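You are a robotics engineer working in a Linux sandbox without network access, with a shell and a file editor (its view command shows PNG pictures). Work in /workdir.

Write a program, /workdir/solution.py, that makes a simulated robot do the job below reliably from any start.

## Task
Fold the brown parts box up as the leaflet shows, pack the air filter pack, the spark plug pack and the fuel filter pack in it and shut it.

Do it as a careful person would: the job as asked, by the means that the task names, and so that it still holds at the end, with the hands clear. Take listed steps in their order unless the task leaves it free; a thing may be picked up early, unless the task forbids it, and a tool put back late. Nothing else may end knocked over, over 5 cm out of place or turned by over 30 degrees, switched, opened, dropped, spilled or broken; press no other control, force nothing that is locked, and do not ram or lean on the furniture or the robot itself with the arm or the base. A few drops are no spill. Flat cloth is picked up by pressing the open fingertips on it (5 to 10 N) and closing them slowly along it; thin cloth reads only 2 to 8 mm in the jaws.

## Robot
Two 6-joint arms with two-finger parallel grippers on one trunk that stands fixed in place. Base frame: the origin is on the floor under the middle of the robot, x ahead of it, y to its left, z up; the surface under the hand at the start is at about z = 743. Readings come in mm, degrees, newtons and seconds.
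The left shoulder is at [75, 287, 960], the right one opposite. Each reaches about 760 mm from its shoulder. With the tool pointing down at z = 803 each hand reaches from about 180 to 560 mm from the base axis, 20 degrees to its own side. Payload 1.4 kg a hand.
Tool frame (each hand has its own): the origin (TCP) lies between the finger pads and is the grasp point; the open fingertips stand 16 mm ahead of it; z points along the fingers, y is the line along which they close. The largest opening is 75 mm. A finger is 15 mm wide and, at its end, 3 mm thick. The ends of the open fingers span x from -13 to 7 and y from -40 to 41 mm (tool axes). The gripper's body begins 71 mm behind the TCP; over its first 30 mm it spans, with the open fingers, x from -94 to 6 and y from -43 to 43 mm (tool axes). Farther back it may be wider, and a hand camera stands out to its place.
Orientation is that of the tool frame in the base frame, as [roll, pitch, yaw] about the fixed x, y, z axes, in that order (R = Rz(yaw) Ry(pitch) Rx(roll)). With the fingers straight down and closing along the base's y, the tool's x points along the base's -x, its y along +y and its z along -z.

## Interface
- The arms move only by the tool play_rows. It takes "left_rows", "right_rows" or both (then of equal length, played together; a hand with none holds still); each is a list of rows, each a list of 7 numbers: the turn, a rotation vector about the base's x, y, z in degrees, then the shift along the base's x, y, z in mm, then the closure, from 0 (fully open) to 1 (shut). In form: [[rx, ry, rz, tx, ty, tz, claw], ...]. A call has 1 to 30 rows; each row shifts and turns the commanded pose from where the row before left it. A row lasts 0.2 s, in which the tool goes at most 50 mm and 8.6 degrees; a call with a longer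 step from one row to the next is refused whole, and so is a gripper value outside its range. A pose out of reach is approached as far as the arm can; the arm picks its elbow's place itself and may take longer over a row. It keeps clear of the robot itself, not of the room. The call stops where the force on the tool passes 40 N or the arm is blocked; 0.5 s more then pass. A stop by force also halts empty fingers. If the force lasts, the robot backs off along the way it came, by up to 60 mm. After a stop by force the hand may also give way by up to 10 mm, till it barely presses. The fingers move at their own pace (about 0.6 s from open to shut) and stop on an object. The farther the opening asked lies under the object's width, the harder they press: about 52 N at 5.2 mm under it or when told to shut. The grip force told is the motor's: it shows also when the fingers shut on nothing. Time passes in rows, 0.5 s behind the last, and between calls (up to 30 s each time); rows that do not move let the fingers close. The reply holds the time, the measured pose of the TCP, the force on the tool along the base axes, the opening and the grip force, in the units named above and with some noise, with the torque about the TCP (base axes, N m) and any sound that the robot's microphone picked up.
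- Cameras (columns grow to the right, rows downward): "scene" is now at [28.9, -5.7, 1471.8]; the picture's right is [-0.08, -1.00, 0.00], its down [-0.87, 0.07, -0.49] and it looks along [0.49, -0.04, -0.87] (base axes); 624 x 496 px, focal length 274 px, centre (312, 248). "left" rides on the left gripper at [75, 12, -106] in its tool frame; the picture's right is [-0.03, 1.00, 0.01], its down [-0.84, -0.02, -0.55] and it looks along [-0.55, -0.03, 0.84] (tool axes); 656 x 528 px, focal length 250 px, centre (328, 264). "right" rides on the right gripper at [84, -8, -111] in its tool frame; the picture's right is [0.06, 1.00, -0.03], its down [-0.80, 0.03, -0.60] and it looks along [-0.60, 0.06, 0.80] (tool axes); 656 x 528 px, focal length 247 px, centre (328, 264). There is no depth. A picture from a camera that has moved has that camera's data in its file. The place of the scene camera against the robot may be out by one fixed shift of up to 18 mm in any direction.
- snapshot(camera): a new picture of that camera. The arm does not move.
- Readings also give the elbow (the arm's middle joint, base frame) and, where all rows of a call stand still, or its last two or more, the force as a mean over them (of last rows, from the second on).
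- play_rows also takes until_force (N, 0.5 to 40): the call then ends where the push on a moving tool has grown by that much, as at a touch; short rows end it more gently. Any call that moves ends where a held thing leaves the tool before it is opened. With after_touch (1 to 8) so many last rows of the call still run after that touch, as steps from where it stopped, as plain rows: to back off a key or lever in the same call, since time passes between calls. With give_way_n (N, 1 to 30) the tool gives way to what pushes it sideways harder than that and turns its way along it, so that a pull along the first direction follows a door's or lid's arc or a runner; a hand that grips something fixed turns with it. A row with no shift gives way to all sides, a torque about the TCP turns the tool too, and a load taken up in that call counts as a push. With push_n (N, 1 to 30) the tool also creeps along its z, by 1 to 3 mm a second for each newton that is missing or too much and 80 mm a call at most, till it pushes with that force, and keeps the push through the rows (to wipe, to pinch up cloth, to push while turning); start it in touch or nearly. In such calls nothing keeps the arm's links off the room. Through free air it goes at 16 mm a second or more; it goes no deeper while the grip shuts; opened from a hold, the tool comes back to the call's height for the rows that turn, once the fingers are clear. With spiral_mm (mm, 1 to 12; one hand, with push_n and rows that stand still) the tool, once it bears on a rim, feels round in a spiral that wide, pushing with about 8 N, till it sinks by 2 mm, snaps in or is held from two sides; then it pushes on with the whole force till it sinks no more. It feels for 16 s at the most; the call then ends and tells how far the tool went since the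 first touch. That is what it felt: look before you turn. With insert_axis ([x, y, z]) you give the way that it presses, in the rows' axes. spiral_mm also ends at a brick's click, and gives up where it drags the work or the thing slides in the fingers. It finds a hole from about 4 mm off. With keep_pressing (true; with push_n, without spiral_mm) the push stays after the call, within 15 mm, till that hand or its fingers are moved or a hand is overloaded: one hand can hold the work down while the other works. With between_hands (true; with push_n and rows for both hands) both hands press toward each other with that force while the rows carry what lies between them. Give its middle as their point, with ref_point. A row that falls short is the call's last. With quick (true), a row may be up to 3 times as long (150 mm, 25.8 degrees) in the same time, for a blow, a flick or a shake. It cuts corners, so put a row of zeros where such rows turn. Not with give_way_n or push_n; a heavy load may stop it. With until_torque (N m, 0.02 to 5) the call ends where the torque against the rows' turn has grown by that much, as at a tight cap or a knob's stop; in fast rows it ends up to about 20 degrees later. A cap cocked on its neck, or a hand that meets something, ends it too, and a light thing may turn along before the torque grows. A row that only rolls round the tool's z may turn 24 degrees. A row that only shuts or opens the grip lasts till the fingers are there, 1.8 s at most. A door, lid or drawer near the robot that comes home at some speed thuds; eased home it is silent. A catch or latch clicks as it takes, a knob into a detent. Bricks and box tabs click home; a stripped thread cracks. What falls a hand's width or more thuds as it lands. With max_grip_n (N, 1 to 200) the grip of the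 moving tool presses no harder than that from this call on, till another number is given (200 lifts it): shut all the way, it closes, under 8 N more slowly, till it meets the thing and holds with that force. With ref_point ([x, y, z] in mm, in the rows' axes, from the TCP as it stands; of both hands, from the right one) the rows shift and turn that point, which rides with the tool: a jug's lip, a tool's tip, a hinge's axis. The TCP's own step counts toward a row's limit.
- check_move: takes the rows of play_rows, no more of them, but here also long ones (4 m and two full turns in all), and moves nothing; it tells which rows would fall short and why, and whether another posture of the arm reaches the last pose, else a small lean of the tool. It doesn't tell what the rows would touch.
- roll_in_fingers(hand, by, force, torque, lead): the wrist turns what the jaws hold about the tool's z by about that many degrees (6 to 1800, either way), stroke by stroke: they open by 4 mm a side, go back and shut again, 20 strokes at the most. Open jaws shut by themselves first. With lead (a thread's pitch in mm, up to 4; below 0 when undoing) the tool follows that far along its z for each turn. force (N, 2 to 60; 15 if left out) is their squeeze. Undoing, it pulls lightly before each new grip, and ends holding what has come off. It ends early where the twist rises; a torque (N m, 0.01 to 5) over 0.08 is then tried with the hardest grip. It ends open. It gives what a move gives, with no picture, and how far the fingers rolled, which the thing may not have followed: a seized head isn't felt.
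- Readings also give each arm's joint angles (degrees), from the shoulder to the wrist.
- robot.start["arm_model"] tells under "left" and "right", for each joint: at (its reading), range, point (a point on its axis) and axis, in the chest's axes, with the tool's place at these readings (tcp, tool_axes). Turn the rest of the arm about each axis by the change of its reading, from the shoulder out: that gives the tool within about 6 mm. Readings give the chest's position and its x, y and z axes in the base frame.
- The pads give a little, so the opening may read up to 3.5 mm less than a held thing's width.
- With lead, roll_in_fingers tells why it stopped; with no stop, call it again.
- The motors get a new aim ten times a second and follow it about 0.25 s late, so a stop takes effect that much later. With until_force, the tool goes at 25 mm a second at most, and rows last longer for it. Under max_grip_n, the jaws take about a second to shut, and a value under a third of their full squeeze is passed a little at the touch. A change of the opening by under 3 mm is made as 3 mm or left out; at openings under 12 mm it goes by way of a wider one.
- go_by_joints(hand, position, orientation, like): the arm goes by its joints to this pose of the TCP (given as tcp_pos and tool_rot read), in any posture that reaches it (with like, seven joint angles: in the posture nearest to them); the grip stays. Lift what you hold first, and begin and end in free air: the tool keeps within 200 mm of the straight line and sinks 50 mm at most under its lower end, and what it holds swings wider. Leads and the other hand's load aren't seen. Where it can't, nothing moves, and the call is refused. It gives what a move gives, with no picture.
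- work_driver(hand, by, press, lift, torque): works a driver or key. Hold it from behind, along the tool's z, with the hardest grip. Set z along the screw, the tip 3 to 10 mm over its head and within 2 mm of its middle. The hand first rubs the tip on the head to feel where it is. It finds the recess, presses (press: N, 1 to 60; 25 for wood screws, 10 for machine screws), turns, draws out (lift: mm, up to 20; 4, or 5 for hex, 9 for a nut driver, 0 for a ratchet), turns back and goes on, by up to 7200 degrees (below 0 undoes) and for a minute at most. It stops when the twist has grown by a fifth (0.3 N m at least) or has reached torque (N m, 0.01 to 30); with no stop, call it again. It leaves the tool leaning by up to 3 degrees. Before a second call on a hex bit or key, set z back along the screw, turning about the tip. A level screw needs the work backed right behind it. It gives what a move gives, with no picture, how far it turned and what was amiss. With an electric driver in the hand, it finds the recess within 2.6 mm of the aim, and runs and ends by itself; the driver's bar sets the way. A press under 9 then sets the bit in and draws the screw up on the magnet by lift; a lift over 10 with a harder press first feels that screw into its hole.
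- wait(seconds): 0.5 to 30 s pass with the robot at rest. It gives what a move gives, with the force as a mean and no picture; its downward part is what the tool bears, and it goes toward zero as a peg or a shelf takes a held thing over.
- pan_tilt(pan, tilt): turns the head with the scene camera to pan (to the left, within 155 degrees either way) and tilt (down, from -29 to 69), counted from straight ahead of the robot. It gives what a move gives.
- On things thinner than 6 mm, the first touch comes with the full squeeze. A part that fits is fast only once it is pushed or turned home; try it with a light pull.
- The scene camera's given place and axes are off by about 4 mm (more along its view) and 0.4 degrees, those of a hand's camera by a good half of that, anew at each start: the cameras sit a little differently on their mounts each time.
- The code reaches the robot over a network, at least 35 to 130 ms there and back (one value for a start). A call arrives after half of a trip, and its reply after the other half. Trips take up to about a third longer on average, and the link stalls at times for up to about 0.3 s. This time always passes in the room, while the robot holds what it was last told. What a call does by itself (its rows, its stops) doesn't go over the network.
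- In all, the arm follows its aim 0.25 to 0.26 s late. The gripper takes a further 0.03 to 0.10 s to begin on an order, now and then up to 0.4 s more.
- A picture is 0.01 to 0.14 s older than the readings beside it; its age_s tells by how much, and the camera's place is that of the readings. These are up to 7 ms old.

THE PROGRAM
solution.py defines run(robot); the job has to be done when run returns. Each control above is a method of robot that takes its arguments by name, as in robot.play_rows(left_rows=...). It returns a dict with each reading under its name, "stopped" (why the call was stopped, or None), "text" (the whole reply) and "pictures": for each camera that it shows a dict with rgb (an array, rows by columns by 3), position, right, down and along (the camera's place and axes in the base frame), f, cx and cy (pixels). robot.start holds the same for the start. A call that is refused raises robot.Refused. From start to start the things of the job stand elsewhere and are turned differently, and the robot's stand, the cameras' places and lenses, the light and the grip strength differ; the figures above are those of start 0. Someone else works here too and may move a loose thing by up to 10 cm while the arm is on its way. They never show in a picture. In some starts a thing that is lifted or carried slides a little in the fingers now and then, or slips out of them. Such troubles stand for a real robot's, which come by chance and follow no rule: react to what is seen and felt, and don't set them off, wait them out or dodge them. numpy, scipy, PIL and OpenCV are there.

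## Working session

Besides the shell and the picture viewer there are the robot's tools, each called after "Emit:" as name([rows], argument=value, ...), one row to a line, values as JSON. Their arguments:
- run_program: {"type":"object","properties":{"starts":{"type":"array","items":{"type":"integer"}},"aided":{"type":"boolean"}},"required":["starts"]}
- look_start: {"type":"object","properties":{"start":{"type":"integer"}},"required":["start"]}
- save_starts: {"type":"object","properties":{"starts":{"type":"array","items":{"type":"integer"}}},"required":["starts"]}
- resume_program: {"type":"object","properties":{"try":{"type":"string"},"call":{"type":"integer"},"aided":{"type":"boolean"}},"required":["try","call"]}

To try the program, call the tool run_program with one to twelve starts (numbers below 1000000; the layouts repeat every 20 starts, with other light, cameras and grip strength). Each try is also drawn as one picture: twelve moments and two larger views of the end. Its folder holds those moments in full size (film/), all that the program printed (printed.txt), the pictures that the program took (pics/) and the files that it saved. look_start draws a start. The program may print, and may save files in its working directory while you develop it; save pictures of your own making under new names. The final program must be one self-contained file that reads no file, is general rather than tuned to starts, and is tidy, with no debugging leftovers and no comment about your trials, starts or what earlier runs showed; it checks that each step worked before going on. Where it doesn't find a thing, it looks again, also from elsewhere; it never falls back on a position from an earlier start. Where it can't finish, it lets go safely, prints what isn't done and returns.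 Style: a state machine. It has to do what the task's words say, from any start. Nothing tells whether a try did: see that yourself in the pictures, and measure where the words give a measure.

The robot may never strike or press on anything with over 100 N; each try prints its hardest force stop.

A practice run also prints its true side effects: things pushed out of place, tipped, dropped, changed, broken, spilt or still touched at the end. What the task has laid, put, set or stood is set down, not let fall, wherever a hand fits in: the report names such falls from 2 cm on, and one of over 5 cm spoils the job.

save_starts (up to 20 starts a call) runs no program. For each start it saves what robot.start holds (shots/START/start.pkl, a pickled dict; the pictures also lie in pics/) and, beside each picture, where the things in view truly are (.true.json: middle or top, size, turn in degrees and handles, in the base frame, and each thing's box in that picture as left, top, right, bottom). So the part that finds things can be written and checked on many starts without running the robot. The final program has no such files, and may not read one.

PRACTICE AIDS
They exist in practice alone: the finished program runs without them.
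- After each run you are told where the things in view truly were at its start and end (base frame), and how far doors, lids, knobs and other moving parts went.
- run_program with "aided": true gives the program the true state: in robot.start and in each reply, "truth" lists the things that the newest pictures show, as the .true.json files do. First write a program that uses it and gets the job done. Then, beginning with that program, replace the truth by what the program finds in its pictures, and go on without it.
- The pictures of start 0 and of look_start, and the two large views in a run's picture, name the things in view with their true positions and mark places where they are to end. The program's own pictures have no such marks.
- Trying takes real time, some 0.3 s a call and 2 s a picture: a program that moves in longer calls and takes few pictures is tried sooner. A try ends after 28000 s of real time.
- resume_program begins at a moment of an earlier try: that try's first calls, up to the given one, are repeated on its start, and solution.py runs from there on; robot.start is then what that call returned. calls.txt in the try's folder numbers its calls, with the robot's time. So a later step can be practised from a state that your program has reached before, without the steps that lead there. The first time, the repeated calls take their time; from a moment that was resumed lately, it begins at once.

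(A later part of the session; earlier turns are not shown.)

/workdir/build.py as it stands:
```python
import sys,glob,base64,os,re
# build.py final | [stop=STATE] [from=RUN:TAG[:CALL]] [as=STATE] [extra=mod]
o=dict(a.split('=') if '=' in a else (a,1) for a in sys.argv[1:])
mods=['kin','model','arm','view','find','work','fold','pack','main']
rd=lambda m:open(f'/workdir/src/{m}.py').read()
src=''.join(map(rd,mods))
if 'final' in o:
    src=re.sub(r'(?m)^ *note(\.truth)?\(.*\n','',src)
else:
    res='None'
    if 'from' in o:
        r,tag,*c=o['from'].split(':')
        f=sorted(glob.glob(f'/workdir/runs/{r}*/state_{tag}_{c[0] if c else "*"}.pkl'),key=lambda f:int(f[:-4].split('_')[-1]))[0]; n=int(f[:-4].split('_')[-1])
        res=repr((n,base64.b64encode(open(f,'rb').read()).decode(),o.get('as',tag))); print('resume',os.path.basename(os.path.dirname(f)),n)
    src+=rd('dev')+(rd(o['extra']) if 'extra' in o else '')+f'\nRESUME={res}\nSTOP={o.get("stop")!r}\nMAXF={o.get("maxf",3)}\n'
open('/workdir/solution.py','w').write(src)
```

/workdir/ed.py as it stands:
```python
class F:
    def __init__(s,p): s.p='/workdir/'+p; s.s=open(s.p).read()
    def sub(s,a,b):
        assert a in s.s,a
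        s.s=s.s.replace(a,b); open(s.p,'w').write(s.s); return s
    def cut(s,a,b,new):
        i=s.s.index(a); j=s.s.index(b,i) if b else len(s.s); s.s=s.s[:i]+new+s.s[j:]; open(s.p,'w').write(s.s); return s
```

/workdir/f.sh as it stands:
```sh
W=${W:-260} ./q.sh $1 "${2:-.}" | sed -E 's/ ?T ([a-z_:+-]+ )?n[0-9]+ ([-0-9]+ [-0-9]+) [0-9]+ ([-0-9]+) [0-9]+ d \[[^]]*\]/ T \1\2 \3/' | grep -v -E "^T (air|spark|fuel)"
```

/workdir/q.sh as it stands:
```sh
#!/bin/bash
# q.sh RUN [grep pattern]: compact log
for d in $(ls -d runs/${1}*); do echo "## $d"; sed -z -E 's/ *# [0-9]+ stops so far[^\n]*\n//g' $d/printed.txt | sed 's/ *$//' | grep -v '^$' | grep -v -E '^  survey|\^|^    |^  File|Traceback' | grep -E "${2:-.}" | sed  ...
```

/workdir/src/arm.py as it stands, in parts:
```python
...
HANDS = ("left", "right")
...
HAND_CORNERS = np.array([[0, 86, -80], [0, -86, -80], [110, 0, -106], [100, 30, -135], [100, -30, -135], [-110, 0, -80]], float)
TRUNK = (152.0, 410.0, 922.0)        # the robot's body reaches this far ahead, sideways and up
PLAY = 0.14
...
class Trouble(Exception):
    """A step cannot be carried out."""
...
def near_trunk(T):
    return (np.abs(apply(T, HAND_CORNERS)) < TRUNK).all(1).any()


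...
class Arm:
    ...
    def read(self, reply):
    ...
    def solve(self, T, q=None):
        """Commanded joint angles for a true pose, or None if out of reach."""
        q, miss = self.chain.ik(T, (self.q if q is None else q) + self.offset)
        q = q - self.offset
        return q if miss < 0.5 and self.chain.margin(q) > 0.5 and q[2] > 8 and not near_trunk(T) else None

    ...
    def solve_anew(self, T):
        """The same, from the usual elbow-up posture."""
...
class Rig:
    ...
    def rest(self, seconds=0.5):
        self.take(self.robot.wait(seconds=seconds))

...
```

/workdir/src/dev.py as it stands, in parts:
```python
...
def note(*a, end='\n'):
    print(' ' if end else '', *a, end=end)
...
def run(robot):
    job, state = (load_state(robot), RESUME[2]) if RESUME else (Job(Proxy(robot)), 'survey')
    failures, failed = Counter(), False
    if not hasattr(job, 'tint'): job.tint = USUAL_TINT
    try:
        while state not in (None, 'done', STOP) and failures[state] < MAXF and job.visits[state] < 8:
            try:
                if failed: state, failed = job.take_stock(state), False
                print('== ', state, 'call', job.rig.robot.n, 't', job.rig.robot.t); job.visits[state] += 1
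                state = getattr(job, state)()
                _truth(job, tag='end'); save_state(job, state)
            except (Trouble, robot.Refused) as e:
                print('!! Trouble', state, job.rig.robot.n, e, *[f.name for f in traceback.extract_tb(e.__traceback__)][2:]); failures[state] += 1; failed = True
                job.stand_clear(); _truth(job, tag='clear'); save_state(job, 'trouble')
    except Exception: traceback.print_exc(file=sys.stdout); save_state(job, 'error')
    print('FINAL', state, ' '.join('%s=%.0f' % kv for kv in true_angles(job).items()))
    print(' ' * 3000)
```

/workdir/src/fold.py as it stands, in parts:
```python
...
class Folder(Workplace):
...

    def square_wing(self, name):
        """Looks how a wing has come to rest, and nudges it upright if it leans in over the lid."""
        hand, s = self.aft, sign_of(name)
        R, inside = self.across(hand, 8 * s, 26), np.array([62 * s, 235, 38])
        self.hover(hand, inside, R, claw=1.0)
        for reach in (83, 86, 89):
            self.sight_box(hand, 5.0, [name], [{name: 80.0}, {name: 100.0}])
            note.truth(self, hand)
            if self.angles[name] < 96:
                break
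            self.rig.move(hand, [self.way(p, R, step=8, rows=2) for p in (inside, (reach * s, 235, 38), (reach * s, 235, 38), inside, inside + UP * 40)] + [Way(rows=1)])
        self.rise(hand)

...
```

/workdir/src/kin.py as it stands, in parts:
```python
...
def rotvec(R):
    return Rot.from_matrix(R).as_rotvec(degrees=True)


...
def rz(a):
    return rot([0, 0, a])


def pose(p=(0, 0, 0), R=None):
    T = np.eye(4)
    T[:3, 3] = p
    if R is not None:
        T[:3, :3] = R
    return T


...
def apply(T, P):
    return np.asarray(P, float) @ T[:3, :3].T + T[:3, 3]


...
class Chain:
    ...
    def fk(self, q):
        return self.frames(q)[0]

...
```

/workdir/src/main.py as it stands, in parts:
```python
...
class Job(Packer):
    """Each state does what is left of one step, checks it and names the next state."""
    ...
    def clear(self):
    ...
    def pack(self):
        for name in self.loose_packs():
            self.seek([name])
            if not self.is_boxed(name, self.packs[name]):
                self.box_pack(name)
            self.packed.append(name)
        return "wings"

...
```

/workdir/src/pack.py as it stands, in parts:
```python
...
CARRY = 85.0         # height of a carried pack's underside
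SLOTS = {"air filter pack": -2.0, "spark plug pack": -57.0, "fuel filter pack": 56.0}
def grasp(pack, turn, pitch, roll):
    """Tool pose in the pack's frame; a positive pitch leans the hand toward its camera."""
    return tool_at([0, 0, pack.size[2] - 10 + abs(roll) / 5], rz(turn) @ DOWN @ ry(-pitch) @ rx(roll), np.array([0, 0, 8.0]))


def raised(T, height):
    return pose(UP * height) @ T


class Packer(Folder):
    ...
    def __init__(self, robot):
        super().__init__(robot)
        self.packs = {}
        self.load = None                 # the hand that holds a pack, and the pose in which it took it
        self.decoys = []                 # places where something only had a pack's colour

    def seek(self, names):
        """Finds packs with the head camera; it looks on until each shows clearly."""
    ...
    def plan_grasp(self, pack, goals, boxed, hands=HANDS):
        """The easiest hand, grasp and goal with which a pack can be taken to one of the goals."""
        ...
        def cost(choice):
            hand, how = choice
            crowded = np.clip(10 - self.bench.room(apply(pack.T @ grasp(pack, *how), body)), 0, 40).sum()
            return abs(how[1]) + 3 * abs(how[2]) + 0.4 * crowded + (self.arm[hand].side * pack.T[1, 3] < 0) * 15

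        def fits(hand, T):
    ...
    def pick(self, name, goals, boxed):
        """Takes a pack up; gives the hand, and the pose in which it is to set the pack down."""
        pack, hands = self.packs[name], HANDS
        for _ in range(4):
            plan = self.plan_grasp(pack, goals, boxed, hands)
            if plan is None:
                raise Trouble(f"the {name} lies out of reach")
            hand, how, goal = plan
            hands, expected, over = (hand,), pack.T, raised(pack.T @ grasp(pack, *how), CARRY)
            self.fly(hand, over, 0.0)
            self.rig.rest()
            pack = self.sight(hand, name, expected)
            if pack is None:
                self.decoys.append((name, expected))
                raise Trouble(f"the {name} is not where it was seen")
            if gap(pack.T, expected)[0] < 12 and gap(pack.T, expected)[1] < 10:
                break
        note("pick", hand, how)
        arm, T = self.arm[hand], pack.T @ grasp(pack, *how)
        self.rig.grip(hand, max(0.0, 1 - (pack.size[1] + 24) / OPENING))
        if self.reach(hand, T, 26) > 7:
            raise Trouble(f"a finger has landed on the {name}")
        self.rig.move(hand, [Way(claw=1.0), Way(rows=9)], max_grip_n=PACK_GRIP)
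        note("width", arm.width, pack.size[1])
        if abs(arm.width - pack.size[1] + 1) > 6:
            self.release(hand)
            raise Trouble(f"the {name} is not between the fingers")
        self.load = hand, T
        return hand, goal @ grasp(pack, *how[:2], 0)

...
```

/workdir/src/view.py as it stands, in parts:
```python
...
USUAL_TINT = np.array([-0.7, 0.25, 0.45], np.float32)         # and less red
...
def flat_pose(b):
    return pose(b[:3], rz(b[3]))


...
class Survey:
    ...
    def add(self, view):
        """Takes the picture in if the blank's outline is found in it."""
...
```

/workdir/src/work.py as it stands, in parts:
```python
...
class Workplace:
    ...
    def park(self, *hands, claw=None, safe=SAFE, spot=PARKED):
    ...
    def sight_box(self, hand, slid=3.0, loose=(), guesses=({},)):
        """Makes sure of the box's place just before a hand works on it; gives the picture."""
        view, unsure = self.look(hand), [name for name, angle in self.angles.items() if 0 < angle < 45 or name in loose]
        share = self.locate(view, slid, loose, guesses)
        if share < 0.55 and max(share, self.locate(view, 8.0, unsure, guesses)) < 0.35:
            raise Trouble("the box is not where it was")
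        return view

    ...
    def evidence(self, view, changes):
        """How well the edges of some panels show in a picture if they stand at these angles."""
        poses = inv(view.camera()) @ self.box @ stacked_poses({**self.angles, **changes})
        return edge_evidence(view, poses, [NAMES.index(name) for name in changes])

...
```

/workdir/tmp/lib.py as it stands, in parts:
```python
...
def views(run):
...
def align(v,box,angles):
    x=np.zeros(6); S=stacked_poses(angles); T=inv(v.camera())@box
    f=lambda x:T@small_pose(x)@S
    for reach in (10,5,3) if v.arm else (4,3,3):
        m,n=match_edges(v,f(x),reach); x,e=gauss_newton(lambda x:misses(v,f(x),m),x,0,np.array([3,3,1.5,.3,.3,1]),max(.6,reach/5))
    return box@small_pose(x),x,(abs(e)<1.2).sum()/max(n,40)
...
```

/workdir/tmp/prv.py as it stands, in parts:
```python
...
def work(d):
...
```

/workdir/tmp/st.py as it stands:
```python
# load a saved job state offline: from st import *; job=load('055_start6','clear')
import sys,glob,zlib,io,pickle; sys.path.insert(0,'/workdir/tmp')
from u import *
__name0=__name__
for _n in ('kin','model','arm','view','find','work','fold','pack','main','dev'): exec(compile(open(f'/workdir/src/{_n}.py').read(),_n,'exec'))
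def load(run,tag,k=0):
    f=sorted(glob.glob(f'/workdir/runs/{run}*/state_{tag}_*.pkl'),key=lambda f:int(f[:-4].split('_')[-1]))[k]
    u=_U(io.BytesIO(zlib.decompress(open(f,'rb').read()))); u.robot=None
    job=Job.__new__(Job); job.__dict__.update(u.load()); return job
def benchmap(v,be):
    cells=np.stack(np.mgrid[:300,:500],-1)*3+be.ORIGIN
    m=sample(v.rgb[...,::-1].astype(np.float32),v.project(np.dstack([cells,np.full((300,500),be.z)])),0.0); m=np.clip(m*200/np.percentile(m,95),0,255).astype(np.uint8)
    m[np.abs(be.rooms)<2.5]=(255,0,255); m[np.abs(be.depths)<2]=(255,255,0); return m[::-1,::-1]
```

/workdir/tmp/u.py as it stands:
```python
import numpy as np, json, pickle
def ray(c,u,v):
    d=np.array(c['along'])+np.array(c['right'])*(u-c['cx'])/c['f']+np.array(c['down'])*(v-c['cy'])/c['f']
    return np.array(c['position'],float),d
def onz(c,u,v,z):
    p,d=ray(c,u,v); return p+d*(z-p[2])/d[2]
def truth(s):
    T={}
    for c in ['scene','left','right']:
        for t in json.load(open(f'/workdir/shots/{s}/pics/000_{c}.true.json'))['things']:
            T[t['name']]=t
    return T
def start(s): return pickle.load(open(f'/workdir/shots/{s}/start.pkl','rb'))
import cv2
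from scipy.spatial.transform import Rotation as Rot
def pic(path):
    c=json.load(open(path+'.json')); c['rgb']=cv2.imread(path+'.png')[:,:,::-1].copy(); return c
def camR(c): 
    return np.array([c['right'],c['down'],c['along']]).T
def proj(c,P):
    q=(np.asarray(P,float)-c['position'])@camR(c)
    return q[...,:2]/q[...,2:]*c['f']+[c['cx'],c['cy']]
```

View /workdir/runs/087_start93/film.png

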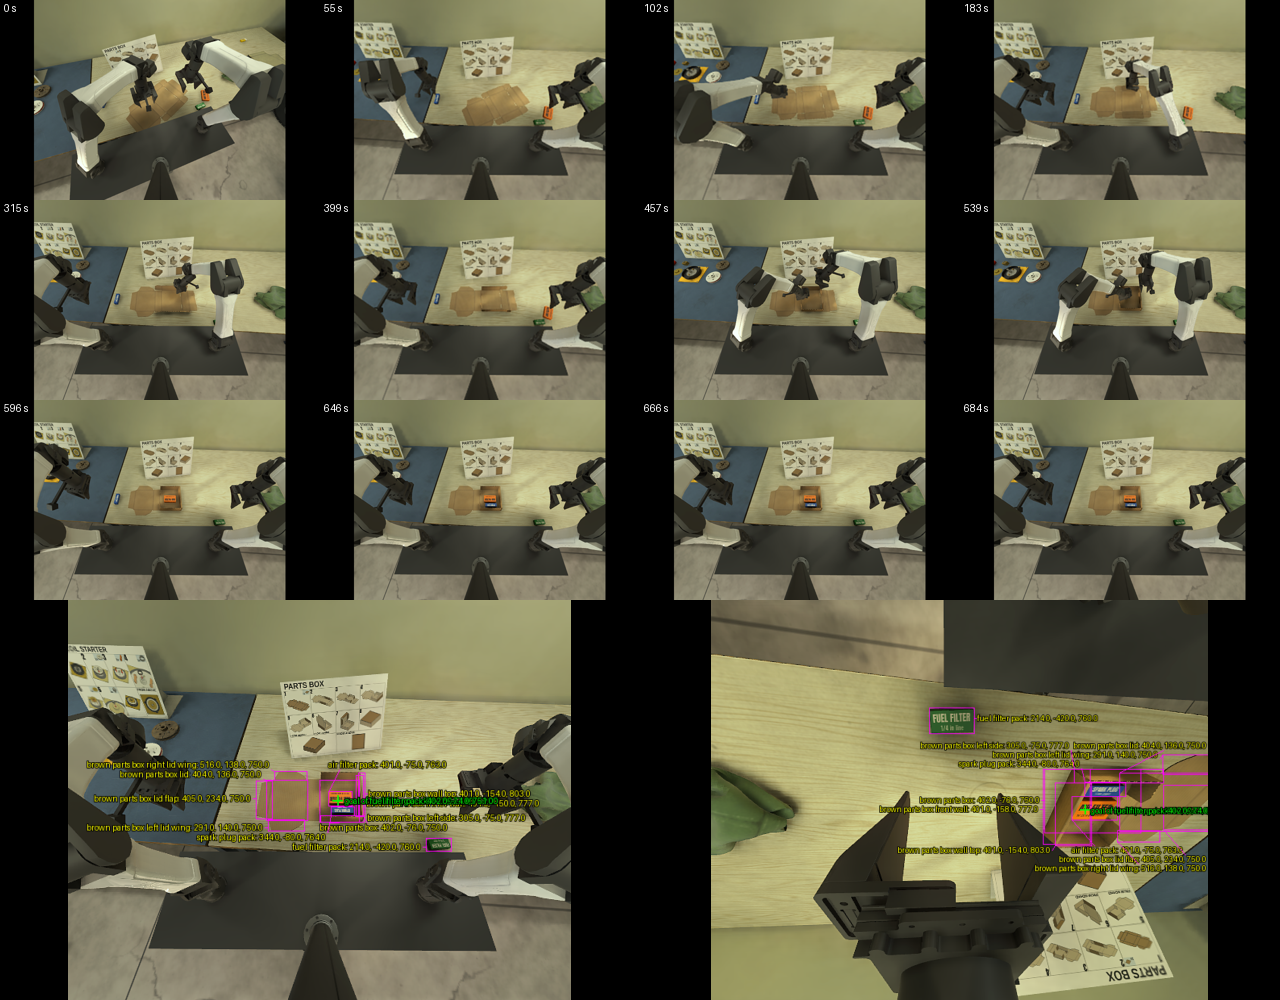

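```bash
cd /workdir && cat > tmp/wv.py <<'E'
import sys; sys.path.insert(0,'/workdir/tmp')
from lib import *
import lib
exec(compile(open('/workdir/src/work.py').read(),'work','exec'),lib.__dict__)
W=lib.Workplace
for run in sys.argv[1:]:
    done=set()
    for v in views(run):
        r=v.r
        for name in ('wing+','wing-'):
            if name not in done and r['angles'][name]>70 and v.arm is not None:
                done.add(name)
                w=W.__new__(W); w.angles=dict(r['angles']); 
                b,x,sh=align(v,r['box'],w.angles); w.box=b
                A=np.arange(0,121,5); e=np.array([w.evidence(v,{name:a}) for a in A]); off=A-w.angles[name]
                s=[align(v,r['box'],{**w.angles,name:a})[2] for a in (8,100)]
                print(run,name,round(r['true'][name]),'share %.2f'%sh,np.round(s,2),'up %.1f low %.1f'%(e[abs(off-4)<=17].max(),e[off<-35].max()),A[e.argmax()])
E
for s in 84 85 86 87 88 89 90 91 92 96 97; do python3 tmp/wv.py 087_start$s & done 2>&1 | sort; wait
```

```text
087_start84 wing+ 93 share 0.66 [0.47 0.58] up 17.3 low 3.0 85
087_start84 wing- 103 share 0.67 [0.57 0.94] up 16.6 low 3.3 100
087_start85 wing+ 103 share 0.57 [0.54 0.66] up 16.1 low -0.7 100
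087_start85 wing- 103 share 0.77 [0.68 0.89] up 15.7 low 1.0 100
087_start86 wing+ 102 share 0.65 [0.62 0.85] up 16.9 low -2.3 100
087_start86 wing- 103 share 0.42 [0.33 0.62] up 15.2 low 2.3 100
087_start87 wing+ 103 share 0.49 [0.42 0.73] up 17.1 low 0.8 100
087_start87 wing- 103 share 0.38 [0.36 0.63] up 18.7 low 1.1 100
087_start88 wing+ 103 share 0.63 [0.62 0.81] up 15.6 low -1.6 95
087_start88 wing- 100 share 0.47 [0.37 0.64] up 10.5 low 3.1 90
087_start89 wing+ 103 share 0.36 [0.39 0.68] up 8.5 low 0.3 95
087_start89 wing- 103 share 0.68 [0.33 0.68] up 9.2 low -6.2 100
087_start90 wing+ 90 share 0.66 [0.4  0.52] up 18.0 low 2.2 85
087_start90 wing- 103 share 0.43 [0.39 0.6 ] up 17.1 low 0.9 95
087_start91 wing+ 98 share 0.57 [0.52 0.52] up 13.3 low -0.2 90
087_start91 wing- 103 share 0.46 [0.36 0.61] up 13.9 low 1.2 100
087_start92 wing+ 102 share 0.62 [0.6  0.69] up 13.2 low 3.2 95
087_start92 wing- 9 share 0.41 [0.71 0.33] up -6.8 low 8.5 5
087_start96 wing+ 102 share 0.75 [0.59 0.77] up 10.6 low 0.8 90
087_start96 wing- 103 share 0.62 [0.54 0.72] up 14.5 low 1.4 95
087_start97 wing+ 101 share 0.68 [0.55 0.82] up 11.8 low 1.2 95
087_start97 wing- 102 share 0.32 [0.28 0.68] up 17.5 low 1.4 100
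```

```bash
cd /workdir && python3 - <<'E'
from ed import F
F('src/fold.py').sub('''        for reach in (83, 86, 89):
            self.sight_box(hand, 5.0, [name], [{name: 80.0}, {name: 100.0}])
            note.truth(self, hand)
''','''        for reach in (84, 87, 89):
            self.sight_wing(name)
            note.truth(self, hand)
''').sub('''    def square_wing(self, name):
        """Looks how a wing has come to rest, and nudges it upright if it leans in over the lid."""
''','''    def sight_wing(self, name):
        """Measures how a folded wing has come to rest."""
        view = self.sight_box(self.aft, 5.0, [name], [{name: angle} for angle in (8.0, 85.0, 100.0)])
        clearest = max(np.arange(0.0, 111, 5), key=lambda angle: self.evidence(view, {name: angle}))
        note("clearest", clearest)
        if clearest < 25:
            self.angles[name] = 6.0
            raise Trouble(f"the finger has missed the panel {name}")
        if abs(clearest - self.angles[name]) > 15:
            self.angles[name] = clearest

    def square_wing(self, name):
        """Nudges a folded wing upright if it leans in over the lid."""
''')
F('src/arm.py').sub('TRUNK = (152.0, 410.0, 922.0)','TRUNK = (152.0, 470.0, 922.0)')
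F('src/pack.py').sub('''        self.decoys = []                 # places where something only had a pack's colour
''','''        self.decoys = []                 # places where something only had a pack's colour
        self.balked = Counter()          # grasps with which a hand has not got down to a pack
''').sub('''            return abs(how[1]) + 3 * abs(how[2]) + 0.4 * crowded + (self.arm[hand].side * pack.T[1, 3] < 0) * 15
''','''            return abs(how[1]) + 3 * abs(how[2]) + 0.4 * crowded + (self.arm[hand].side * pack.T[1, 3] < 0) * 15 + 20 * self.balked[hand, how[0], how[2]] ** 2
''').sub('''            raise Trouble(f"a finger has landed on the {name}")
''','''            self.balked[hand, how[0], how[2]] += 1
            raise Trouble(f"the fingers have not got down round the {name}")
        self.balked.clear()
''')
F('src/dev.py').sub("    if not hasattr(job, 'tint'): job.tint = USUAL_TINT\n","    if not hasattr(job, 'balked'): job.balked = Counter()\n")
E
cat > tmp/p93.py <<'E'
import sys; sys.path.insert(0,'/workdir/tmp')
from st import *
job=load('087_start93','trouble'); job.balked=Counter()
name='fuel filter pack'
slot = pose(apply(job.box, [SLOTS[name], 0, 1]), job.box[:3, :3] @ rz(90) @ job.flip)
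p=job.packs[name]
for dx in (0,-10,-20,-30):
  for y in (-420,-350,-480):
    q=copy.copy(p); q.T=p.T.copy(); q.T[0,3]+=dx; q.T[1,3]=y
    r=job.plan_grasp(q,[slot],True); r2=job.plan_grasp(q,[flat_pose([400,-400,750,0])],False); print(q.T[:2,3],r and r[:2], r2 and r2[:2])
E
python3 tmp/p93.py; grep -h "robot's body" runs/0[678]*/printed.txt | wc -l;  grep -l "robot's body" runs/0[678]*/printed.txt
```

```text
[ 225.3 -420. ] ('right', (0, 0, -16)) ('right', (0, 0, -16))
[ 225.3 -350. ] ('right', (0, 0, -16)) ('right', (0, 0, -16))
[ 225.3 -480. ] ('right', (180, 0, 0)) ('right', (180, 0, 0))
[ 215.3 -420. ] ('right', (180, -10, 16)) ('right', (180, -10, 16))
[ 215.3 -350. ] ('right', (0, 10, -16)) ('right', (0, 10, -16))
[ 215.3 -480. ] ('right', (180, 0, 0)) ('right', (180, 0, 0))
[ 205.3 -420. ] None None
[ 205.3 -350. ] None None
[ 205.3 -480. ] ('right', (180, 0, 0)) ('right', (180, 0, 0))
[ 195.3 -420. ] None None
[ 195.3 -350. ] None None
[ 195.3 -480. ] ('right', (180, 0, 0)) ('right', (180, 0, 0))
8
runs/060_start26/printed.txt
runs/075_start31/printed.txt
runs/075_start35/printed.txt
runs/082_start62/printed.txt
runs/087_start93/printed.txt
```

```bash
cd /workdir && cat > tmp/near.py <<'E'
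import glob,pickle,json,numpy as np,re
seen={}
for d in glob.glob('runs/*/views.pkl'):
    s=int(re.search(r'start(\d+)',d).group(1))
    try: V=pickle.load(open(d,'rb'))
    except Exception: continue
    V=[r for r in V if r['n']<25 and 'truth' in r]
    for r in V:
        for k,t in r['truth'].items():
            if 'pack' in k: seen.setdefault((s,k[:4]),(t['centre'],t['yaw']))
for f in glob.glob('shots/*/pics/*.true.json'):
    s=int(f.split('/')[1]); J=json.load(open(f))
    for t in (J if isinstance(J,list) else J.get('things',[])):
        if 'pack' in t['name']: seen.setdefault((s,t['name'][:4]),(t['centre'],t['yaw']))
print(len(seen))
for (s,k),(c,y) in sorted(seen.items(),key=lambda kv:(kv[0][0]%20,kv[0])):
    if c[0]<245 and abs(c[1])<480: print(s%20,s,k,np.round(c[:2]),round(y),end=' | ')
E
python3 tmp/near.py
```

```text
270
2 2 fuel [ 225. -218.] 167 | 2 22 fuel [ 225. -218.] 167 | 2 42 fuel [ 225. -218.] 167 | 2 62 fuel [ 225. -218.] 167 | 3 3 spar [203. 450.] 28 | 3 23 spar [203. 450.] 28 | 3 43 spar [203. 450.] 28 | 3 63 spar [203. 450.] 28 | 3 83 spar [203. 450.] 28 | 7 7 spar [ 227. -332.] -26 | 7 27 spar [ 227. -332.] -26 | 7 47 spar [ 227. -332.] -26 | 7 67 spar [ 227. -332.] -26 | 7 87 spar [ 227. -332.] -26 | 10 10 spar [ 217. -262.] 57 | 10 30 spar [ 217. -262.] 57 | 10 70 spar [ 217. -262.] 57 | 10 90 spar [ 217. -262.] 57 | 13 13 fuel [ 214. -420.] 94 | 13 33 fuel [ 214. -420.] 94 | 13 53 fuel [ 214. -420.] 94 | 13 73 fuel [ 214. -420.] 94 | 13 93 fuel [ 214. -420.] 94 | 
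```

```bash
cd /workdir && for d in $(ls -d runs/*_start{13,33,53,73}); do echo $d $(grep -A4 -E "sight fuel \[ *2[0-4]" $d/printed.txt | grep -v '^ *$' | grep -v "stops so" | cut -c1-70 | tr -s ' ' | head -5); done; grep -h "pick " runs/0[78]*/printed.txt | sort | uniq -c | sort -rn | head -30; grep -h -B3 "robot's body" runs/082_start62/printed.txt | cut -c1-200
```

```text
runs/068_start33
runs/079_start53
runs/083_start73
     91   pick right (0, 0, 0)
     82   pick right (180, 0, 0)
     20   pick left (0, 0, 0)
     15   pick left (180, 0, 0)
     13   pick left (180, 30, 0)
     10   pick right (180, 20, 0)
      9   pick left (180, 10, 0)
      9   pick left (0, 10, 0)
      7   pick right (180, 10, 0)
      7   pick right (180, -10, 0)
      6   pick right (0, 20, 0)
      5   pick left (180, 20, 0)
      5   pick left (0, 30, 0)
      4   pick right (0, 0, 8)
      4   pick left (0, 0, 8)
      3   pick right (180, -20, 0)
      3   pick right (0, 30, 0)
      3   pick right (0, 10, 0)
      3   pick right (0, 0, 16)
      3   pick left (0, 20, 0)
      2   pick right (180, 30, 0)
      2   pick right (0, -20, 0)
      2   pick right (0, -10, 0)
      2   pick left (0, -10, 0)
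      1   pick left (0, -20, 0)
 pry 0 62.1  54.4  locate right 0.97 [-0.8  1.8] {'side+': 18}
   saw 18 T  n149 366 -89 735 1 0 d [7. 3. 1.] side+=18
  locate right 0.92 [-0.7  0.1] {}
   # 156 right hand out of reach, approached as far as the arm can: row 1 (row 1: the arm would meet the robot's body; short by 8.0 mm and 3.0 degrees)ls: cannot access 'runs/*_start13': No such file or directory
```

```bash
cd /workdir && for r in 068_start33 079_start53 083_start73; do W=90 ./q.sh $r '##|sight fuel|pick|width|lack|Trouble' | grep -A4 -E "##|sight fuel \[2" | head -14; done; for r in $(grep -l "pick right (0, 0, 16)" runs/0[78]*/printed.txt | cut -d/ -f2); do W=90 ./q.sh $r '##|sight|pick|width|lack|Trouble' | grep -B1 -A3 -E "0, 16" ; done
```

```text
## runs/068_start33
 pick left (180, 0, 0)
 width 25.9 25.79732983903571
 lack 0.4 25.9
 pick right (180, 0, 0)
--
 sight fuel [222.8 -420.6] [8 1.8] [66.1 32.1 24.5] 0.3
 pick right (0, 0, 0)
 width 34.8 32.0590627071859
 lack 6.1 34.6
 sight fuel [461.8 -71.6] [24.3 1.9] [67.3 32.3 24.6] 0.6
## runs/079_start53
 pick left (180, 0, 0)
 width 26.0 25.80896459467594
 lack 0.8 26.0
 pick right (180, 0, 0)
--
 sight fuel [224.5 -421.2] [7 1.3] [65.6 32 24.5] 0.5
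 pick right (0, 0, 0)
 width 34.6 32.00744202995757
 lack 5.6 34.6
 sight fuel [457.3 -76.2] [24.1 0.5] [66 32.2 24.5] 0.5
## runs/083_start73
 pick left (180, 0, 0)
 width 25.9 25.702558185191553
 lack 0.8 25.9
 pick right (180, 0, 0)
--
 sight fuel [223.9 -421.1] [7.8 1.7] [65.9 32 24.5] 0.3
 pick right (0, 0, 0)
 width 34.6 32.00089990528677
 lack 7.0 34.5
 sight fuel [460.5 -70.4] [24.4 0.5] [66.9 32.5 24.6] 0.5
 sight spark [638.9 -290.6] [7.5 1.9] [87.2 26 24.1] 0.4
 pick right (0, 0, 16)
 width 29.4 26.012375105941206
 lack 9.6 29.1
 sight spark [337.4 -89.2] [24.1 0 ] [88.3 26.1 24.1] 0.6
 sight spark [638 -289.8] [5.5 0.8] [86.3 25.8 24 ] 0.3
 pick right (0, 0, 16)
 width 30.6 25.816334294244868
 lack 9.6 27.5
 sight spark [341.4 -87.2] [23.8 0 ] [88.1 26.1 24.1] 0.6
 sight spark [637.3 -291.7] [7.5 1.6] [86.7 25.9 24 ] 0.4
 pick right (0, 0, 16)
 width 29.6 25.862221988077998
 lack 9.6 29.6
 sight spark [340.3 -93.3] [24.4 0.4] [87.9 26 24.1] 0.6
```

```bash
cd /workdir && cat > tmp/p94.py <<'E'
import sys; sys.path.insert(0,'/workdir/tmp')
from st import *
import st
for run,name in (('087_start93','fuel'),('087_start86','fuel'),('082_start66','fuel'),('083_start83','spark')):
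    try: job=load(run,'clear')
    except Exception as e: print(run,e); continue
    job.balked=Counter()
    p=[p for n,p in job.packs.items() if n.startswith(name)][0]
    for ty in (410,430,440,470):
        st.TRUNK=(152.,ty,922.)
        r2=job.plan_grasp(p,[flat_pose([400,400*np.sign(p.T[1,3]),750,y]) for y in (0,90)],False); print(run,ty,p.T[:2,3], r2 and r2[:2])
E
python3 tmp/p94.py
```

```text
087_start93 410 [ 220.7 -415.1] ('right', (0, 0, 0))
087_start93 430 [ 220.7 -415.1] ('right', (180, -10, 0))
087_start93 440 [ 220.7 -415.1] ('right', (180, -20, 0))
087_start93 470 [ 220.7 -415.1] ('right', (180, -40, 0))
087_start86 410 [ 56.3 514.6] ('left', (0, 0, 0))
087_start86 430 [ 56.3 514.6] ('left', (0, -10, 0))
087_start86 440 [ 56.3 514.6] ('left', (0, -10, 0))
087_start86 470 [ 56.3 514.6] ('left', (0, -20, 0))
082_start66 410 [ 50.7 511.5] ('left', (0, -10, 0))
082_start66 430 [ 50.7 511.5] ('left', (0, -20, 0))
082_start66 440 [ 50.7 511.5] ('left', (0, -20, 0))
082_start66 470 [ 50.7 511.5] ('left', (0, -30, 0))
083_start83 410 [211.1 455.4] ('left', (0, -20, 0))
083_start83 430 [211.1 455.4] ('left', (0, -20, 0))
083_start83 440 [211.1 455.4] ('left', (0, -20, 0))
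083_start83 470 [211.1 455.4] ('left', (0, -20, 0))
```

```bash
cd /workdir && sed -i 's/TRUNK = (152.0, 470.0, 922.0)/TRUNK = (152.0, 432.0, 922.0)/' src/arm.py && ls runs/087_start93/*.pkl | tr '\n' ' ' && python3 build.py stop=wings from=087_start93:pack
```

```text
runs/087_start93/state_clear_22.pkl runs/087_start93/state_clear_44.pkl runs/087_start93/state_ears_213.pkl runs/087_start93/state_ears_268.pkl runs/087_start93/state_ears_334.pkl runs/087_start93/state_front_335.pkl runs/087_start93/state_lock_409.pkl runs/087_start93/state_pack_419.pkl runs/087_start93/state_place_45.pkl runs/087_start93/state_place_63.pkl runs/087_start93/state_place_81.pkl runs/087_start93/state_sides_115.pkl runs/087_start93/state_trouble_476.pkl runs/087_start93/state_trouble_492.pkl runs/087_start93/state_trouble_508.pkl runs/087_start93/views.pkl resume 087_start93 419
```

Emit:
resume_program(try="087_start93", call=419, aided=true)

```text
start 93: the program ran to its end; ended at 682 s after 89 calls; force stops 1, the hardest at 40 N; side effects: none; picture: runs/088_start93/film.png
truly, at the start (base frame, mm): brown parts box middle [379.0, -185.0, 750.0], turned 25.0 degrees; air filter pack middle [286.0, -506.0, 760.0], turned -24.0 degrees; brown parts box inside top [379.0, -184.0, 751.0], turned 25.0 degrees; spark plug pack middle [498.0, 286.0, 761.0], turned 152.0 degrees; fuel filter pack middle [214.0, -420.0, 760.0], turned 94.0 degrees; brown parts box lid middle [291.0, 7.0, 750.0], turned to -0.0 degrees (shut 90.0, open 0.0); brown parts box back wall middle [334.0, -87.0, 750.0], turned to -0.0 degrees (shut 90.0, open 0.0); brown parts box left lid wing middle [188.0, -37.0, 750.0], turned to 0.0 degrees (shut 90.0, open 0.0); brown parts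 box left back ear middle [223.0, -139.0, 750.0], turned to 0.0 degrees (shut 90.0, open 0.0); brown parts box left side middle [268.0, -237.0, 750.0], turned to 0.0 degrees (shut 90.0, open 0.0); brown parts box lid flap middle [250.0, 96.0, 750.0], turned to 0.0 degrees (shut 90.0, open 0.0); brown parts box left front ear middle [313.0, -335.0, 750.0], turned to -0.0 degrees (shut 90.0, open 0.0); brown parts box right lid wing middle [392.0, 57.0, 750.0], turned to 0.0 degrees (shut 90.0, open 0.0); brown parts box right back ear middle [446.0, -36.0, 750.0], turned to 0.0 degrees (shut 90.0, open 0.0); brown parts box front wall middle [425.0, -284.0, 750.0], turned to -0.0 degrees (shut 90.0, open 0.0); brown parts box wall top middle [437.0, -311.0, 750.0], turned to -0.0 degrees (shut 90.0, open 0.0)
truly, at the end (base frame, mm): brown parts box middle [402.0, -76.0, 750.0], turned 0.0 degrees; air filter pack middle [399.0, -75.0, 763.0], turned 90.0 degrees; brown parts box inside top [402.0, -74.0, 751.0], turned 0.0 degrees; spark plug pack middle [344.0, -79.0, 764.0], turned 90.0 degrees; fuel filter pack middle [214.0, -420.0, 760.0], turned 94.0 degrees; brown parts box lid flap middle [405.0, 234.0, 750.0], turned to 0.0 degrees (shut 90.0, open 0.0); brown parts box left lid wing middle [291.0, 140.0, 750.0], turned to 0.1 degrees (shut 90.0, open 0.0); brown parts box wall top middle [401.0, -154.0, 803.0], turned to 90.0 degrees (shut 90.0, open 0.0); brown parts box front wall middle [401.0, -158.0, 777.0], turned to 89.5 degrees (shut 90.0, open 0.0); brown parts box inner wall middle [401.0, -150.0, 777.0], turned to 89.3 degrees (shut 90.0, open 0.0); brown parts box lid middle [404.0, 136.0, 750.0], turned to -0.0 degrees (shut 90.0, open 0.0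); brown parts box left side middle [305.0, -75.0, 777.0], turned to 89.2 degrees (shut 90.0, open 0.0); brown parts box right lid wing middle [516.0, 138.0, 750.0], turned to 0.1 degrees (shut 90.0, open 0.0)
truly, parts that move: brown parts box lid turns from 90 (shut) to 0 (open) degrees: -0 at the start, -0.1 to 0.4 on the way, -0 at the end; brown parts box back wall turns from 90 (shut) to 0 (open) degrees: -0 at the start, -0.5 to 0.5 on the way, 0 at the end; brown parts box left lid wing turns from 90 (shut) to 0 (open) degrees: 0 at the start, 0 to 0.1 on the way, 0.1 at the end; brown parts box left back ear turns from 90 (shut) to 0 (open) degrees: 0 at the start, -19 to 161.1 on the way, 84.2 at the end; brown parts box left side turns from 90 (shut) to 0 (open) degrees: 0 at the start, 0 to 143.3 on the way, 89.2 at the end; brown parts box lid flap turns from 90 (shut) to 0 (open) degrees: 0 at the start, 0 to 0 on the way, 0 at the end; brown parts box left front ear turns from 90 (shut) to 0 (open) degrees: -0 at the start, -19 to 158.9 on the way, 89.6 at the end; brown parts box right lid wing turns from 90 (shut) to 0 (open) degrees: 0 at the start, 0 to 0.1 on the way, 0.1 at the end
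```

```bash
cd /workdir && ./f.sh 088 | sed -n '/seek fuel/,$p' | cut -c1-200 | head -50
```

```text
 seek fuel [225.3 -414.1] [66 32 24.5] 0.8 12
 sight fuel [221.4 -414.7] [3.9 2.1] [66.5 32.2 24.5] 0.3
 pick right (180, -10, 0)
 # 469 right hand out of reach, approached as far as the arm can: row 4 (row 4: the arm would meet the robot's body; short by 5.0 mm and 0.0 degrees)
 # 470 right hand out of reach, approached as far as the arm can: row 1 (row 1: the arm would meet the robot's body; short by 3.0 mm and 0.0 degrees)
 # 471 right hand out of reach, approached as far as the arm can: row 1 (row 1: the arm would meet the robot's body; short by 6.0 mm and 0.0 degrees)
!! Trouble pack 471 the fingers have not got down round the fuel box_pack move_pack pick
 T clear 402 -76 0 rim=90 inner=89 front=90 fear-=90 fear+=90 side-=89 side+=89 bear+=89 bear-=84
 blank [410 -69 749.3 0.9] 0.7480728
 locate scene 0.85 [0.4 2.1] {}
== pack call 478 t 645.8
 seek fuel [225.3 -413.8] [66 32 24.5] 0.8 12
 sight fuel [221.1 -414.8] [4.3 2 ] [66.6 32.1 24.5] 0.4
 pick right (180, -10, 0)
 # 487 right hand out of reach, approached as far as the arm can: row 1 (row 1: the arm would meet the robot's body; short by 6.0 mm and 0.0 degrees)
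!! Trouble pack 487 the fingers have not got down round the fuel box_pack move_pack pick
 T clear 402 -76 0
 blank [416 -66 749.3 2.3] 0.74649173
 locate scene 0.85 [-7.5 -1.3] {}
== pack call 494 t 664.4
 seek fuel [225.4 -414 ] [66 32 24.5] 0.7 12
 sight fuel [221.7 -415.1] [3.9 1.4] [66.3 32 24.5] 0.4
 pick right (180, -10, -8)
 # 501 right hand out of reach, approached as far as the arm can: row 3 (row 3: the arm would meet the robot's body; short by 6.0 mm and 0.0 degrees)
 # 502 right hand out of reach, approached as far as the arm can: row 1 (row 1: the arm would meet the robot's body; short by 14.0 mm and 0.0 degrees)
 # 503 right hand out of reach, approached as far as the arm can: row 1 (row 1: the arm would meet the robot's body; short by 7.0 mm and 0.0 degrees)
!! Trouble pack 503 the fingers have not got down round the fuel box_pack move_pack pick
 T clear 402 -76 0
FINAL pack rim=90 inner=89 front=90 fear-=90 fear+=90 side-=89 side+=89 bear+=89 bear-=84 back=0 lid=-0 flap=0 wing-=0 wing+=0
```

```bash
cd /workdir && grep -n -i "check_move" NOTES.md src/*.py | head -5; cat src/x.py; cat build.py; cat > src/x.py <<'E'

def _x(job):
    name='fuel filter pack'; job.seek([name]); pack=job.packs[name]; pack.T[:2,3]=221.4,-414.7
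    hand='right'; arm=job.arm[hand]; shown=0
    for turn in (0,180):
        for roll in (-24,-16,-8,0,8,16,24):
            line=''
            for pitch in range(-40,31,10):
                T=pack.T@grasp(pack,turn,pitch,roll)
                g=globals(); old=g['TRUNK']; g['TRUNK']=(0,0,0); qs=[arm.solve_anew(raised(T,h)) for h in (CARRY,0)]; g['TRUNK']=old
                if any(q is None for q in qs): line+='  . '; continue
                Ts=[arm.aim]+[arm.chain.fk(q) for q in qs]
                rows=[[*rotvec(B[:3,:3]@A[:3,:3].T).tolist(),*(B[:3,3]-A[:3,3]).tolist(),0.2] for A,B in zip(Ts,Ts[1:])]
                r=job.rig.robot._r.check_move(right_rows=rows)
                bad="body" in r['text']
                if shown<2 and bad==bool(shown): print({k:v for k,v in r.items() if k not in('pictures','truth')}); shown+=1
                line+=' %s%s '%('B' if bad else 'x' if 'short' in r['text'] else 'o','n' if near_trunk(T) else '-')
            print(turn,'%3d'%roll,line)
Job.x=_x
E
python3 build.py from=087_start93:pack as=x extra=x
```

```text
_pl = Rig.play
def _p(self, tracks, **o):
    r = _pl(self, tracks, **o)
    for h in tracks:
        a = self.arm[h]
        print('\n G', self.robot.n, h, (a.as_read - a.aim)[:3, 3], rotvec(a.as_read[:3,:3] @ a.aim[:3,:3].T), 'push', a.push[:3], a.doubt, [f.name for f in traceback.extract_stack()][-4:-1], end='')
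    return r
Rig.play = _p
import sys,glob,base64,os,re
# build.py final | [stop=STATE] [from=RUN:TAG[:CALL]] [as=STATE] [extra=mod]
o=dict(a.split('=') if '=' in a else (a,1) for a in sys.argv[1:])
mods=['kin','model','arm','view','find','work','fold','pack','main']
rd=lambda m:open(f'/workdir/src/{m}.py').read()
src=''.join(map(rd,mods))
if 'final' in o:
    src=re.sub(r'(?m)^ *note(\.truth)?\(.*\n','',src)
else:
    res='None'
    if 'from' in o:
        r,tag,*c=o['from'].split(':')
        f=sorted(glob.glob(f'/workdir/runs/{r}*/state_{tag}_{c[0] if c else "*"}.pkl'),key=lambda f:int(f[:-4].split('_')[-1]))[0]; n=int(f[:-4].split('_')[-1])
        res=repr((n,base64.b64encode(open(f,'rb').read()).decode(),o.get('as',tag))); print('resume',os.path.basename(os.path.dirname(f)),n)
    src+=rd('dev')+(rd(o['extra']) if 'extra' in o else '')+f'\nRESUME={res}\nSTOP={o.get("stop")!r}\nMAXF={o.get("maxf",3)}\n'
open('/workdir/solution.py','w').write(src)
resume 087_start93 419
```

Emit:
resume_program(try="087_start93", call=419)

```text
start 93: the program ran to its end; ended at 570 s after 82 calls; force stops 0; side effects: none; picture: runs/089_start93/film.png
truly, at the start (base frame, mm): brown parts box middle [379.0, -185.0, 750.0], turned 25.0 degrees; air filter pack middle [286.0, -506.0, 760.0], turned -24.0 degrees; brown parts box inside top [379.0, -184.0, 751.0], turned 25.0 degrees; spark plug pack middle [498.0, 286.0, 761.0], turned 152.0 degrees; fuel filter pack middle [214.0, -420.0, 760.0], turned 94.0 degrees; brown parts box lid middle [291.0, 7.0, 750.0], turned to -0.0 degrees (shut 90.0, open 0.0); brown parts box back wall middle [334.0, -87.0, 750.0], turned to -0.0 degrees (shut 90.0, open 0.0); brown parts box left lid wing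 middle [188.0, -37.0, 750.0], turned to 0.0 degrees (shut 90.0, open 0.0); brown parts box left back ear middle [223.0, -139.0, 750.0], turned to 0.0 degrees (shut 90.0, open 0.0); brown parts box left side middle [268.0, -237.0, 750.0], turned to 0.0 degrees (shut 90.0, open 0.0); brown parts box lid flap middle [250.0, 96.0, 750.0], turned to 0.0 degrees (shut 90.0, open 0.0); brown parts box left front ear middle [313.0, -335.0, 750.0], turned to -0.0 degrees (shut 90.0, open 0.0); brown parts box right lid wing middle [392.0, 57.0, 750.0], turned to 0.0 degrees (shut 90.0, open 0.0); brown parts box right back ear middle [446.0, -36.0, 750.0], turned to 0.0 degrees (shut 90.0, open 0.0); brown parts box front wall middle [425.0, -284.0, 750.0], turned to -0.0 degrees (shut 90.0, open 0.0); brown parts box wall top middle [437.0, -311.0, 750.0], turned to -0.0 degrees (shut 90.0, open 0.0)
truly, at the end (base frame, mm): brown parts box middle [402.0, -76.0, 750.0], turned 0.0 degrees; air filter pack middle [286.0, -506.0, 760.0], turned -24.0 degrees; brown parts box inside top [402.0, -74.0, 751.0], turned 0.0 degrees; spark plug pack middle [402.0, 353.0, 761.0], turned 180.0 degrees; fuel filter pack middle [214.0, -420.0, 760.0], turned 94.0 degrees; brown parts box lid flap middle [405.0, 234.0, 750.0], turned to 0.0 degrees (shut 90.0, open 0.0); brown parts box wall top middle [401.0, -154.0, 803.0], turned to 90.0 degrees (shut 90.0, open 0.0); brown parts box front wall middle [401.0, -158.0, 777.0], turned to 89.5 degrees (shut 90.0, open 0.0); brown parts box inner wall middle [401.0, -150.0, 777.0], turned to 89.3 degrees (shut 90.0, open 0.0); brown parts box left lid wing middle [291.0, 140.0, 750.0], turned to 0.1 degrees (shut 90.0, open 0.0); brown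 parts box lid middle [404.0, 136.0, 750.0], turned to 0.0 degrees (shut 90.0, open 0.0); brown parts box left side middle [305.0, -75.0, 777.0], turned to 89.2 degrees (shut 90.0, open 0.0); brown parts box right lid wing middle [516.0, 138.0, 750.0], turned to 0.1 degrees (shut 90.0, open 0.0)
truly, parts that move: brown parts box lid turns from 90 (shut) to 0 (open) degrees: -0 at the start, -0 to -0 on the way, 0 at the end; brown parts box back wall turns from 90 (shut) to 0 (open) degrees: -0 at the start, -0 to -0 on the way, -0 at the end; brown parts box left lid wing turns from 90 (shut) to 0 (open) degrees: 0 at the start, 0 to 0.1 on the way, 0.1 at the end; brown parts box left back ear turns from 90 (shut) to 0 (open) degrees: 0 at the start, 0 to 84.2 on the way, 84.2 at the end; brown parts box left side turns from 90 (shut) to 0 (open) degrees: 0 at the start, 0 to 89.2 on the way, 89.2 at the end; brown parts box lid flap turns from 90 (shut) to 0 (open) degrees: 0 at the start, 0 to 0 on the way, 0 at the end; brown parts box left front ear turns from 90 (shut) to 0 (open) degrees: -0 at the start, -0 to -0 on the way, -0 at the end; brown parts box right lid wing turns from 90 (shut) to 0 (open) degrees: 0 at the start, 0 to 0.1 on the way, 0.1 at the end
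```

```bash
cd /workdir && cut -c1-900 runs/089*/printed.txt | grep -v '^ *$' | head -40
```

```text
==  x call 419 t 561.1
  seek fuel filter pack [ 225.2 -414.6] [66.  32.1 24.5] 0.7 12
{'stopped': None, 'text': 'every row is in reach', 'every row is in reach': ''}
0 -24  o-  o-  o-  o-  o-  o-   .   . 
0 -16  o-  o-  o-  o-  o-   .   .   . 
0  -8  on  on  on  on  on   .   .   . 
0   0  on  on  on  on  on   .   .   . 
{'stopped': None, 'text': "right hand would fall short: row 1, 2 (row 1: the arm would meet the robot's body; short by 5.0 mm and 4.0 degrees; no clear posture reaches the last pose from here; it does with the tool turned by [-11.0, 7.0, -8.0] degrees about the base axes)", 'right hand would fall short': "row 1, 2 (row 1: the arm would meet the robot's body; short by 5.0 mm and 4.0 degrees; no clear posture reaches the last pose from here; it does with the tool turned by [-11.0, 7.0, -8.0] degrees about the base axes)"}
0   8  Bn  Bn  Bn  Bn   .   .   .   . 
0  16   .   .   .   .   .   .   .   . 
0  24   .   .   .   .   .   .   .   . 
180 -24  o-  on  Bn  Bn  Bn  Bn  Bn   . 
180 -16  o-  o-  o-  Bn  Bn  Bn  Bn   . 
180  -8  o-  o-  o-  B-  Bn  Bn  Bn  Bn 
180   0  o-  o-  o-  o-  on  on  on  on 
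180   8  o-  o-  o-  o-  on  on  on  on 
180  16  o-  o-  o-  o-  o-  o-  o-  o- 
180  24  o-  o-  o-  o-  o-  o-  o-  o- 
FINAL None 
```

```bash
cd /workdir && cat > src/x.py <<'E'

def _x(job):
    job.park(*HANDS); rng=np.random.default_rng(1); D=[]
    hand='right'; arm=job.arm[hand]; pack=job.packs['fuel filter pack']; g=globals(); g['TRUNK']=(0,0,0)
    while len(D)<900:
        x,y=(rng.uniform(170,270),rng.uniform(-480,-200)) if rng.random()<.7 else (rng.uniform(40,200),rng.uniform(-540,-440))
        T=flat_pose([x,y,750,rng.uniform(0,360)])@grasp(pack,0,rng.uniform(-40,30),rng.uniform(-16,16)*(rng.random()<.6))
        qs=[arm.solve_anew(raised(T,CARRY+40))]
        for h in np.linspace(CARRY+25,0,9):
            qs.append(None if qs[-1] is None else arm.solve(raised(T,h),qs[-1]))
        if qs[-1] is None: continue
        Ts=[arm.aim]+[arm.chain.fk(arm.q+(qs[0]-arm.q)*t) for t in (.25,.5,.75)]+[arm.chain.fk(q) for q in qs]
        rows=[[*rotvec(B[:3,:3]@A[:3,:3].T).tolist(),*(B[:3,3]-A[:3,3]).tolist(),0.1] for A,B in zip(Ts,Ts[1:])]
        D.append((Ts[4:],job.rig.robot._r.check_move(right_rows=rows)['text']))
    open('cm.pkl','wb').write(pickle.dumps(D))
Job.x=_x
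E
python3 build.py from=087_start93:pack as=x extra=x
```

```text
resume 087_start93 419
```

Emit:
resume_program(try="087_start93", call=419)

```text
start 93: the program ran to its end; ended at 617 s after 901 calls; force stops 0; side effects: none; picture: runs/090_start93/film.png
truly, at the start (base frame, mm): brown parts box middle [379.0, -185.0, 750.0], turned 25.0 degrees; air filter pack middle [286.0, -506.0, 760.0], turned -24.0 degrees; brown parts box inside top [379.0, -184.0, 751.0], turned 25.0 degrees; spark plug pack middle [498.0, 286.0, 761.0], turned 152.0 degrees; fuel filter pack middle [214.0, -420.0, 760.0], turned 94.0 degrees; brown parts box lid middle [291.0, 7.0, 750.0], turned to -0.0 degrees (shut 90.0, open 0.0); brown parts box back wall middle [334.0, -87.0, 750.0], turned to -0.0 degrees (shut 90.0, open 0.0); brown parts box left lid wing middle [188.0, -37.0, 750.0], turned to 0.0 degrees (shut 90.0, open 0.0); brown parts box left back ear middle [223.0, -139.0, 750.0], turned to 0.0 degrees (shut 90.0, open 0.0); brown parts box left side middle [268.0, -237.0, 750.0], turned to 0.0 degrees (shut 90.0, open 0.0); brown parts box lid flap middle [250.0, 96.0, 750.0], turned to 0.0 degrees (shut 90.0, open 0.0); brown parts box left front ear middle [313.0, -335.0, 750.0], turned to -0.0 degrees (shut 90.0, open 0.0); brown parts box right lid wing middle [392.0, 57.0, 750.0], turned to 0.0 degrees (shut 90.0, open 0.0); brown parts box right back ear middle [446.0, -36.0, 750.0], turned to 0.0 degrees (shut 90.0, open 0.0); brown parts box front wall middle [425.0, -284.0, 750.0], turned to -0.0 degrees (shut 90.0, open 0.0); brown parts box wall top middle [437.0, -311.0, 750.0], turned to -0.0 degrees (shut 90.0, open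 0.0)
truly, at the end (base frame, mm): brown parts box middle [402.0, -76.0, 750.0], turned 0.0 degrees; air filter pack middle [286.0, -506.0, 760.0], turned -24.0 degrees; brown parts box inside top [402.0, -74.0, 751.0], turned 0.0 degrees; spark plug pack middle [402.0, 353.0, 761.0], turned 180.0 degrees; fuel filter pack middle [214.0, -420.0, 760.0], turned 94.0 degrees; brown parts box lid flap middle [405.0, 234.0, 750.0], turned to 0.0 degrees (shut 90.0, open 0.0); brown parts box wall top middle [401.0, -154.0, 803.0], turned to 90.0 degrees (shut 90.0, open 0.0); brown parts box front wall middle [401.0, -158.0, 777.0], turned to 89.5 degrees (shut 90.0, open 0.0); brown parts box left lid wing middle [291.0, 140.0, 750.0], turned to 0.1 degrees (shut 90.0, open 0.0); brown parts box inner wall middle [401.0, -150.0, 777.0], turned to 89.3 degrees (shut 90.0, open 0.0); brown parts box lid middle [404.0, 136.0, 750.0], turned to 0.0 degrees (shut 90.0, open 0.0); brown parts box left side middle [305.0, -75.0, 777.0], turned to 89.2 degrees (shut 90.0, open 0.0); brown parts box right lid wing middle [516.0, 138.0, 750.0], turned to 0.1 degrees (shut 90.0, open 0.0)
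truly, parts that move: brown parts box lid turns from 90 (shut) to 0 (open) degrees: -0 at the start, -0 to -0 on the way, 0 at the end; brown parts box back wall turns from 90 (shut) to 0 (open) degrees: -0 at the start, -0 to -0 on the way, -0 at the end; brown parts box left lid wing turns from 90 (shut) to 0 (open) degrees: 0 at the start, 0 to 0.1 on the way, 0.1 at the end; brown parts box left back ear turns from 90 (shut) to 0 (open) degrees: 0 at the start, 0 to 84.2 on the way, 84.2 at the end; brown parts box left side turns from 90 (shut) to 0 (open) degrees: 0 at the start, 0 to 89.2 on the way, 89.2 at the end; brown parts box lid flap turns from 90 (shut) to 0 (open) degrees: 0 at the start, 0 to 0 on the way, 0 at the end; brown parts box left front ear turns from 90 (shut) to 0 (open) degrees: -0 at the start, -0 to -0 on the way, -0 at the end; brown parts box right lid wing turns from 90 (shut) to 0 (open) degrees: 0 at the start, 0 to 0.1 on the way, 0.1 at the end
```

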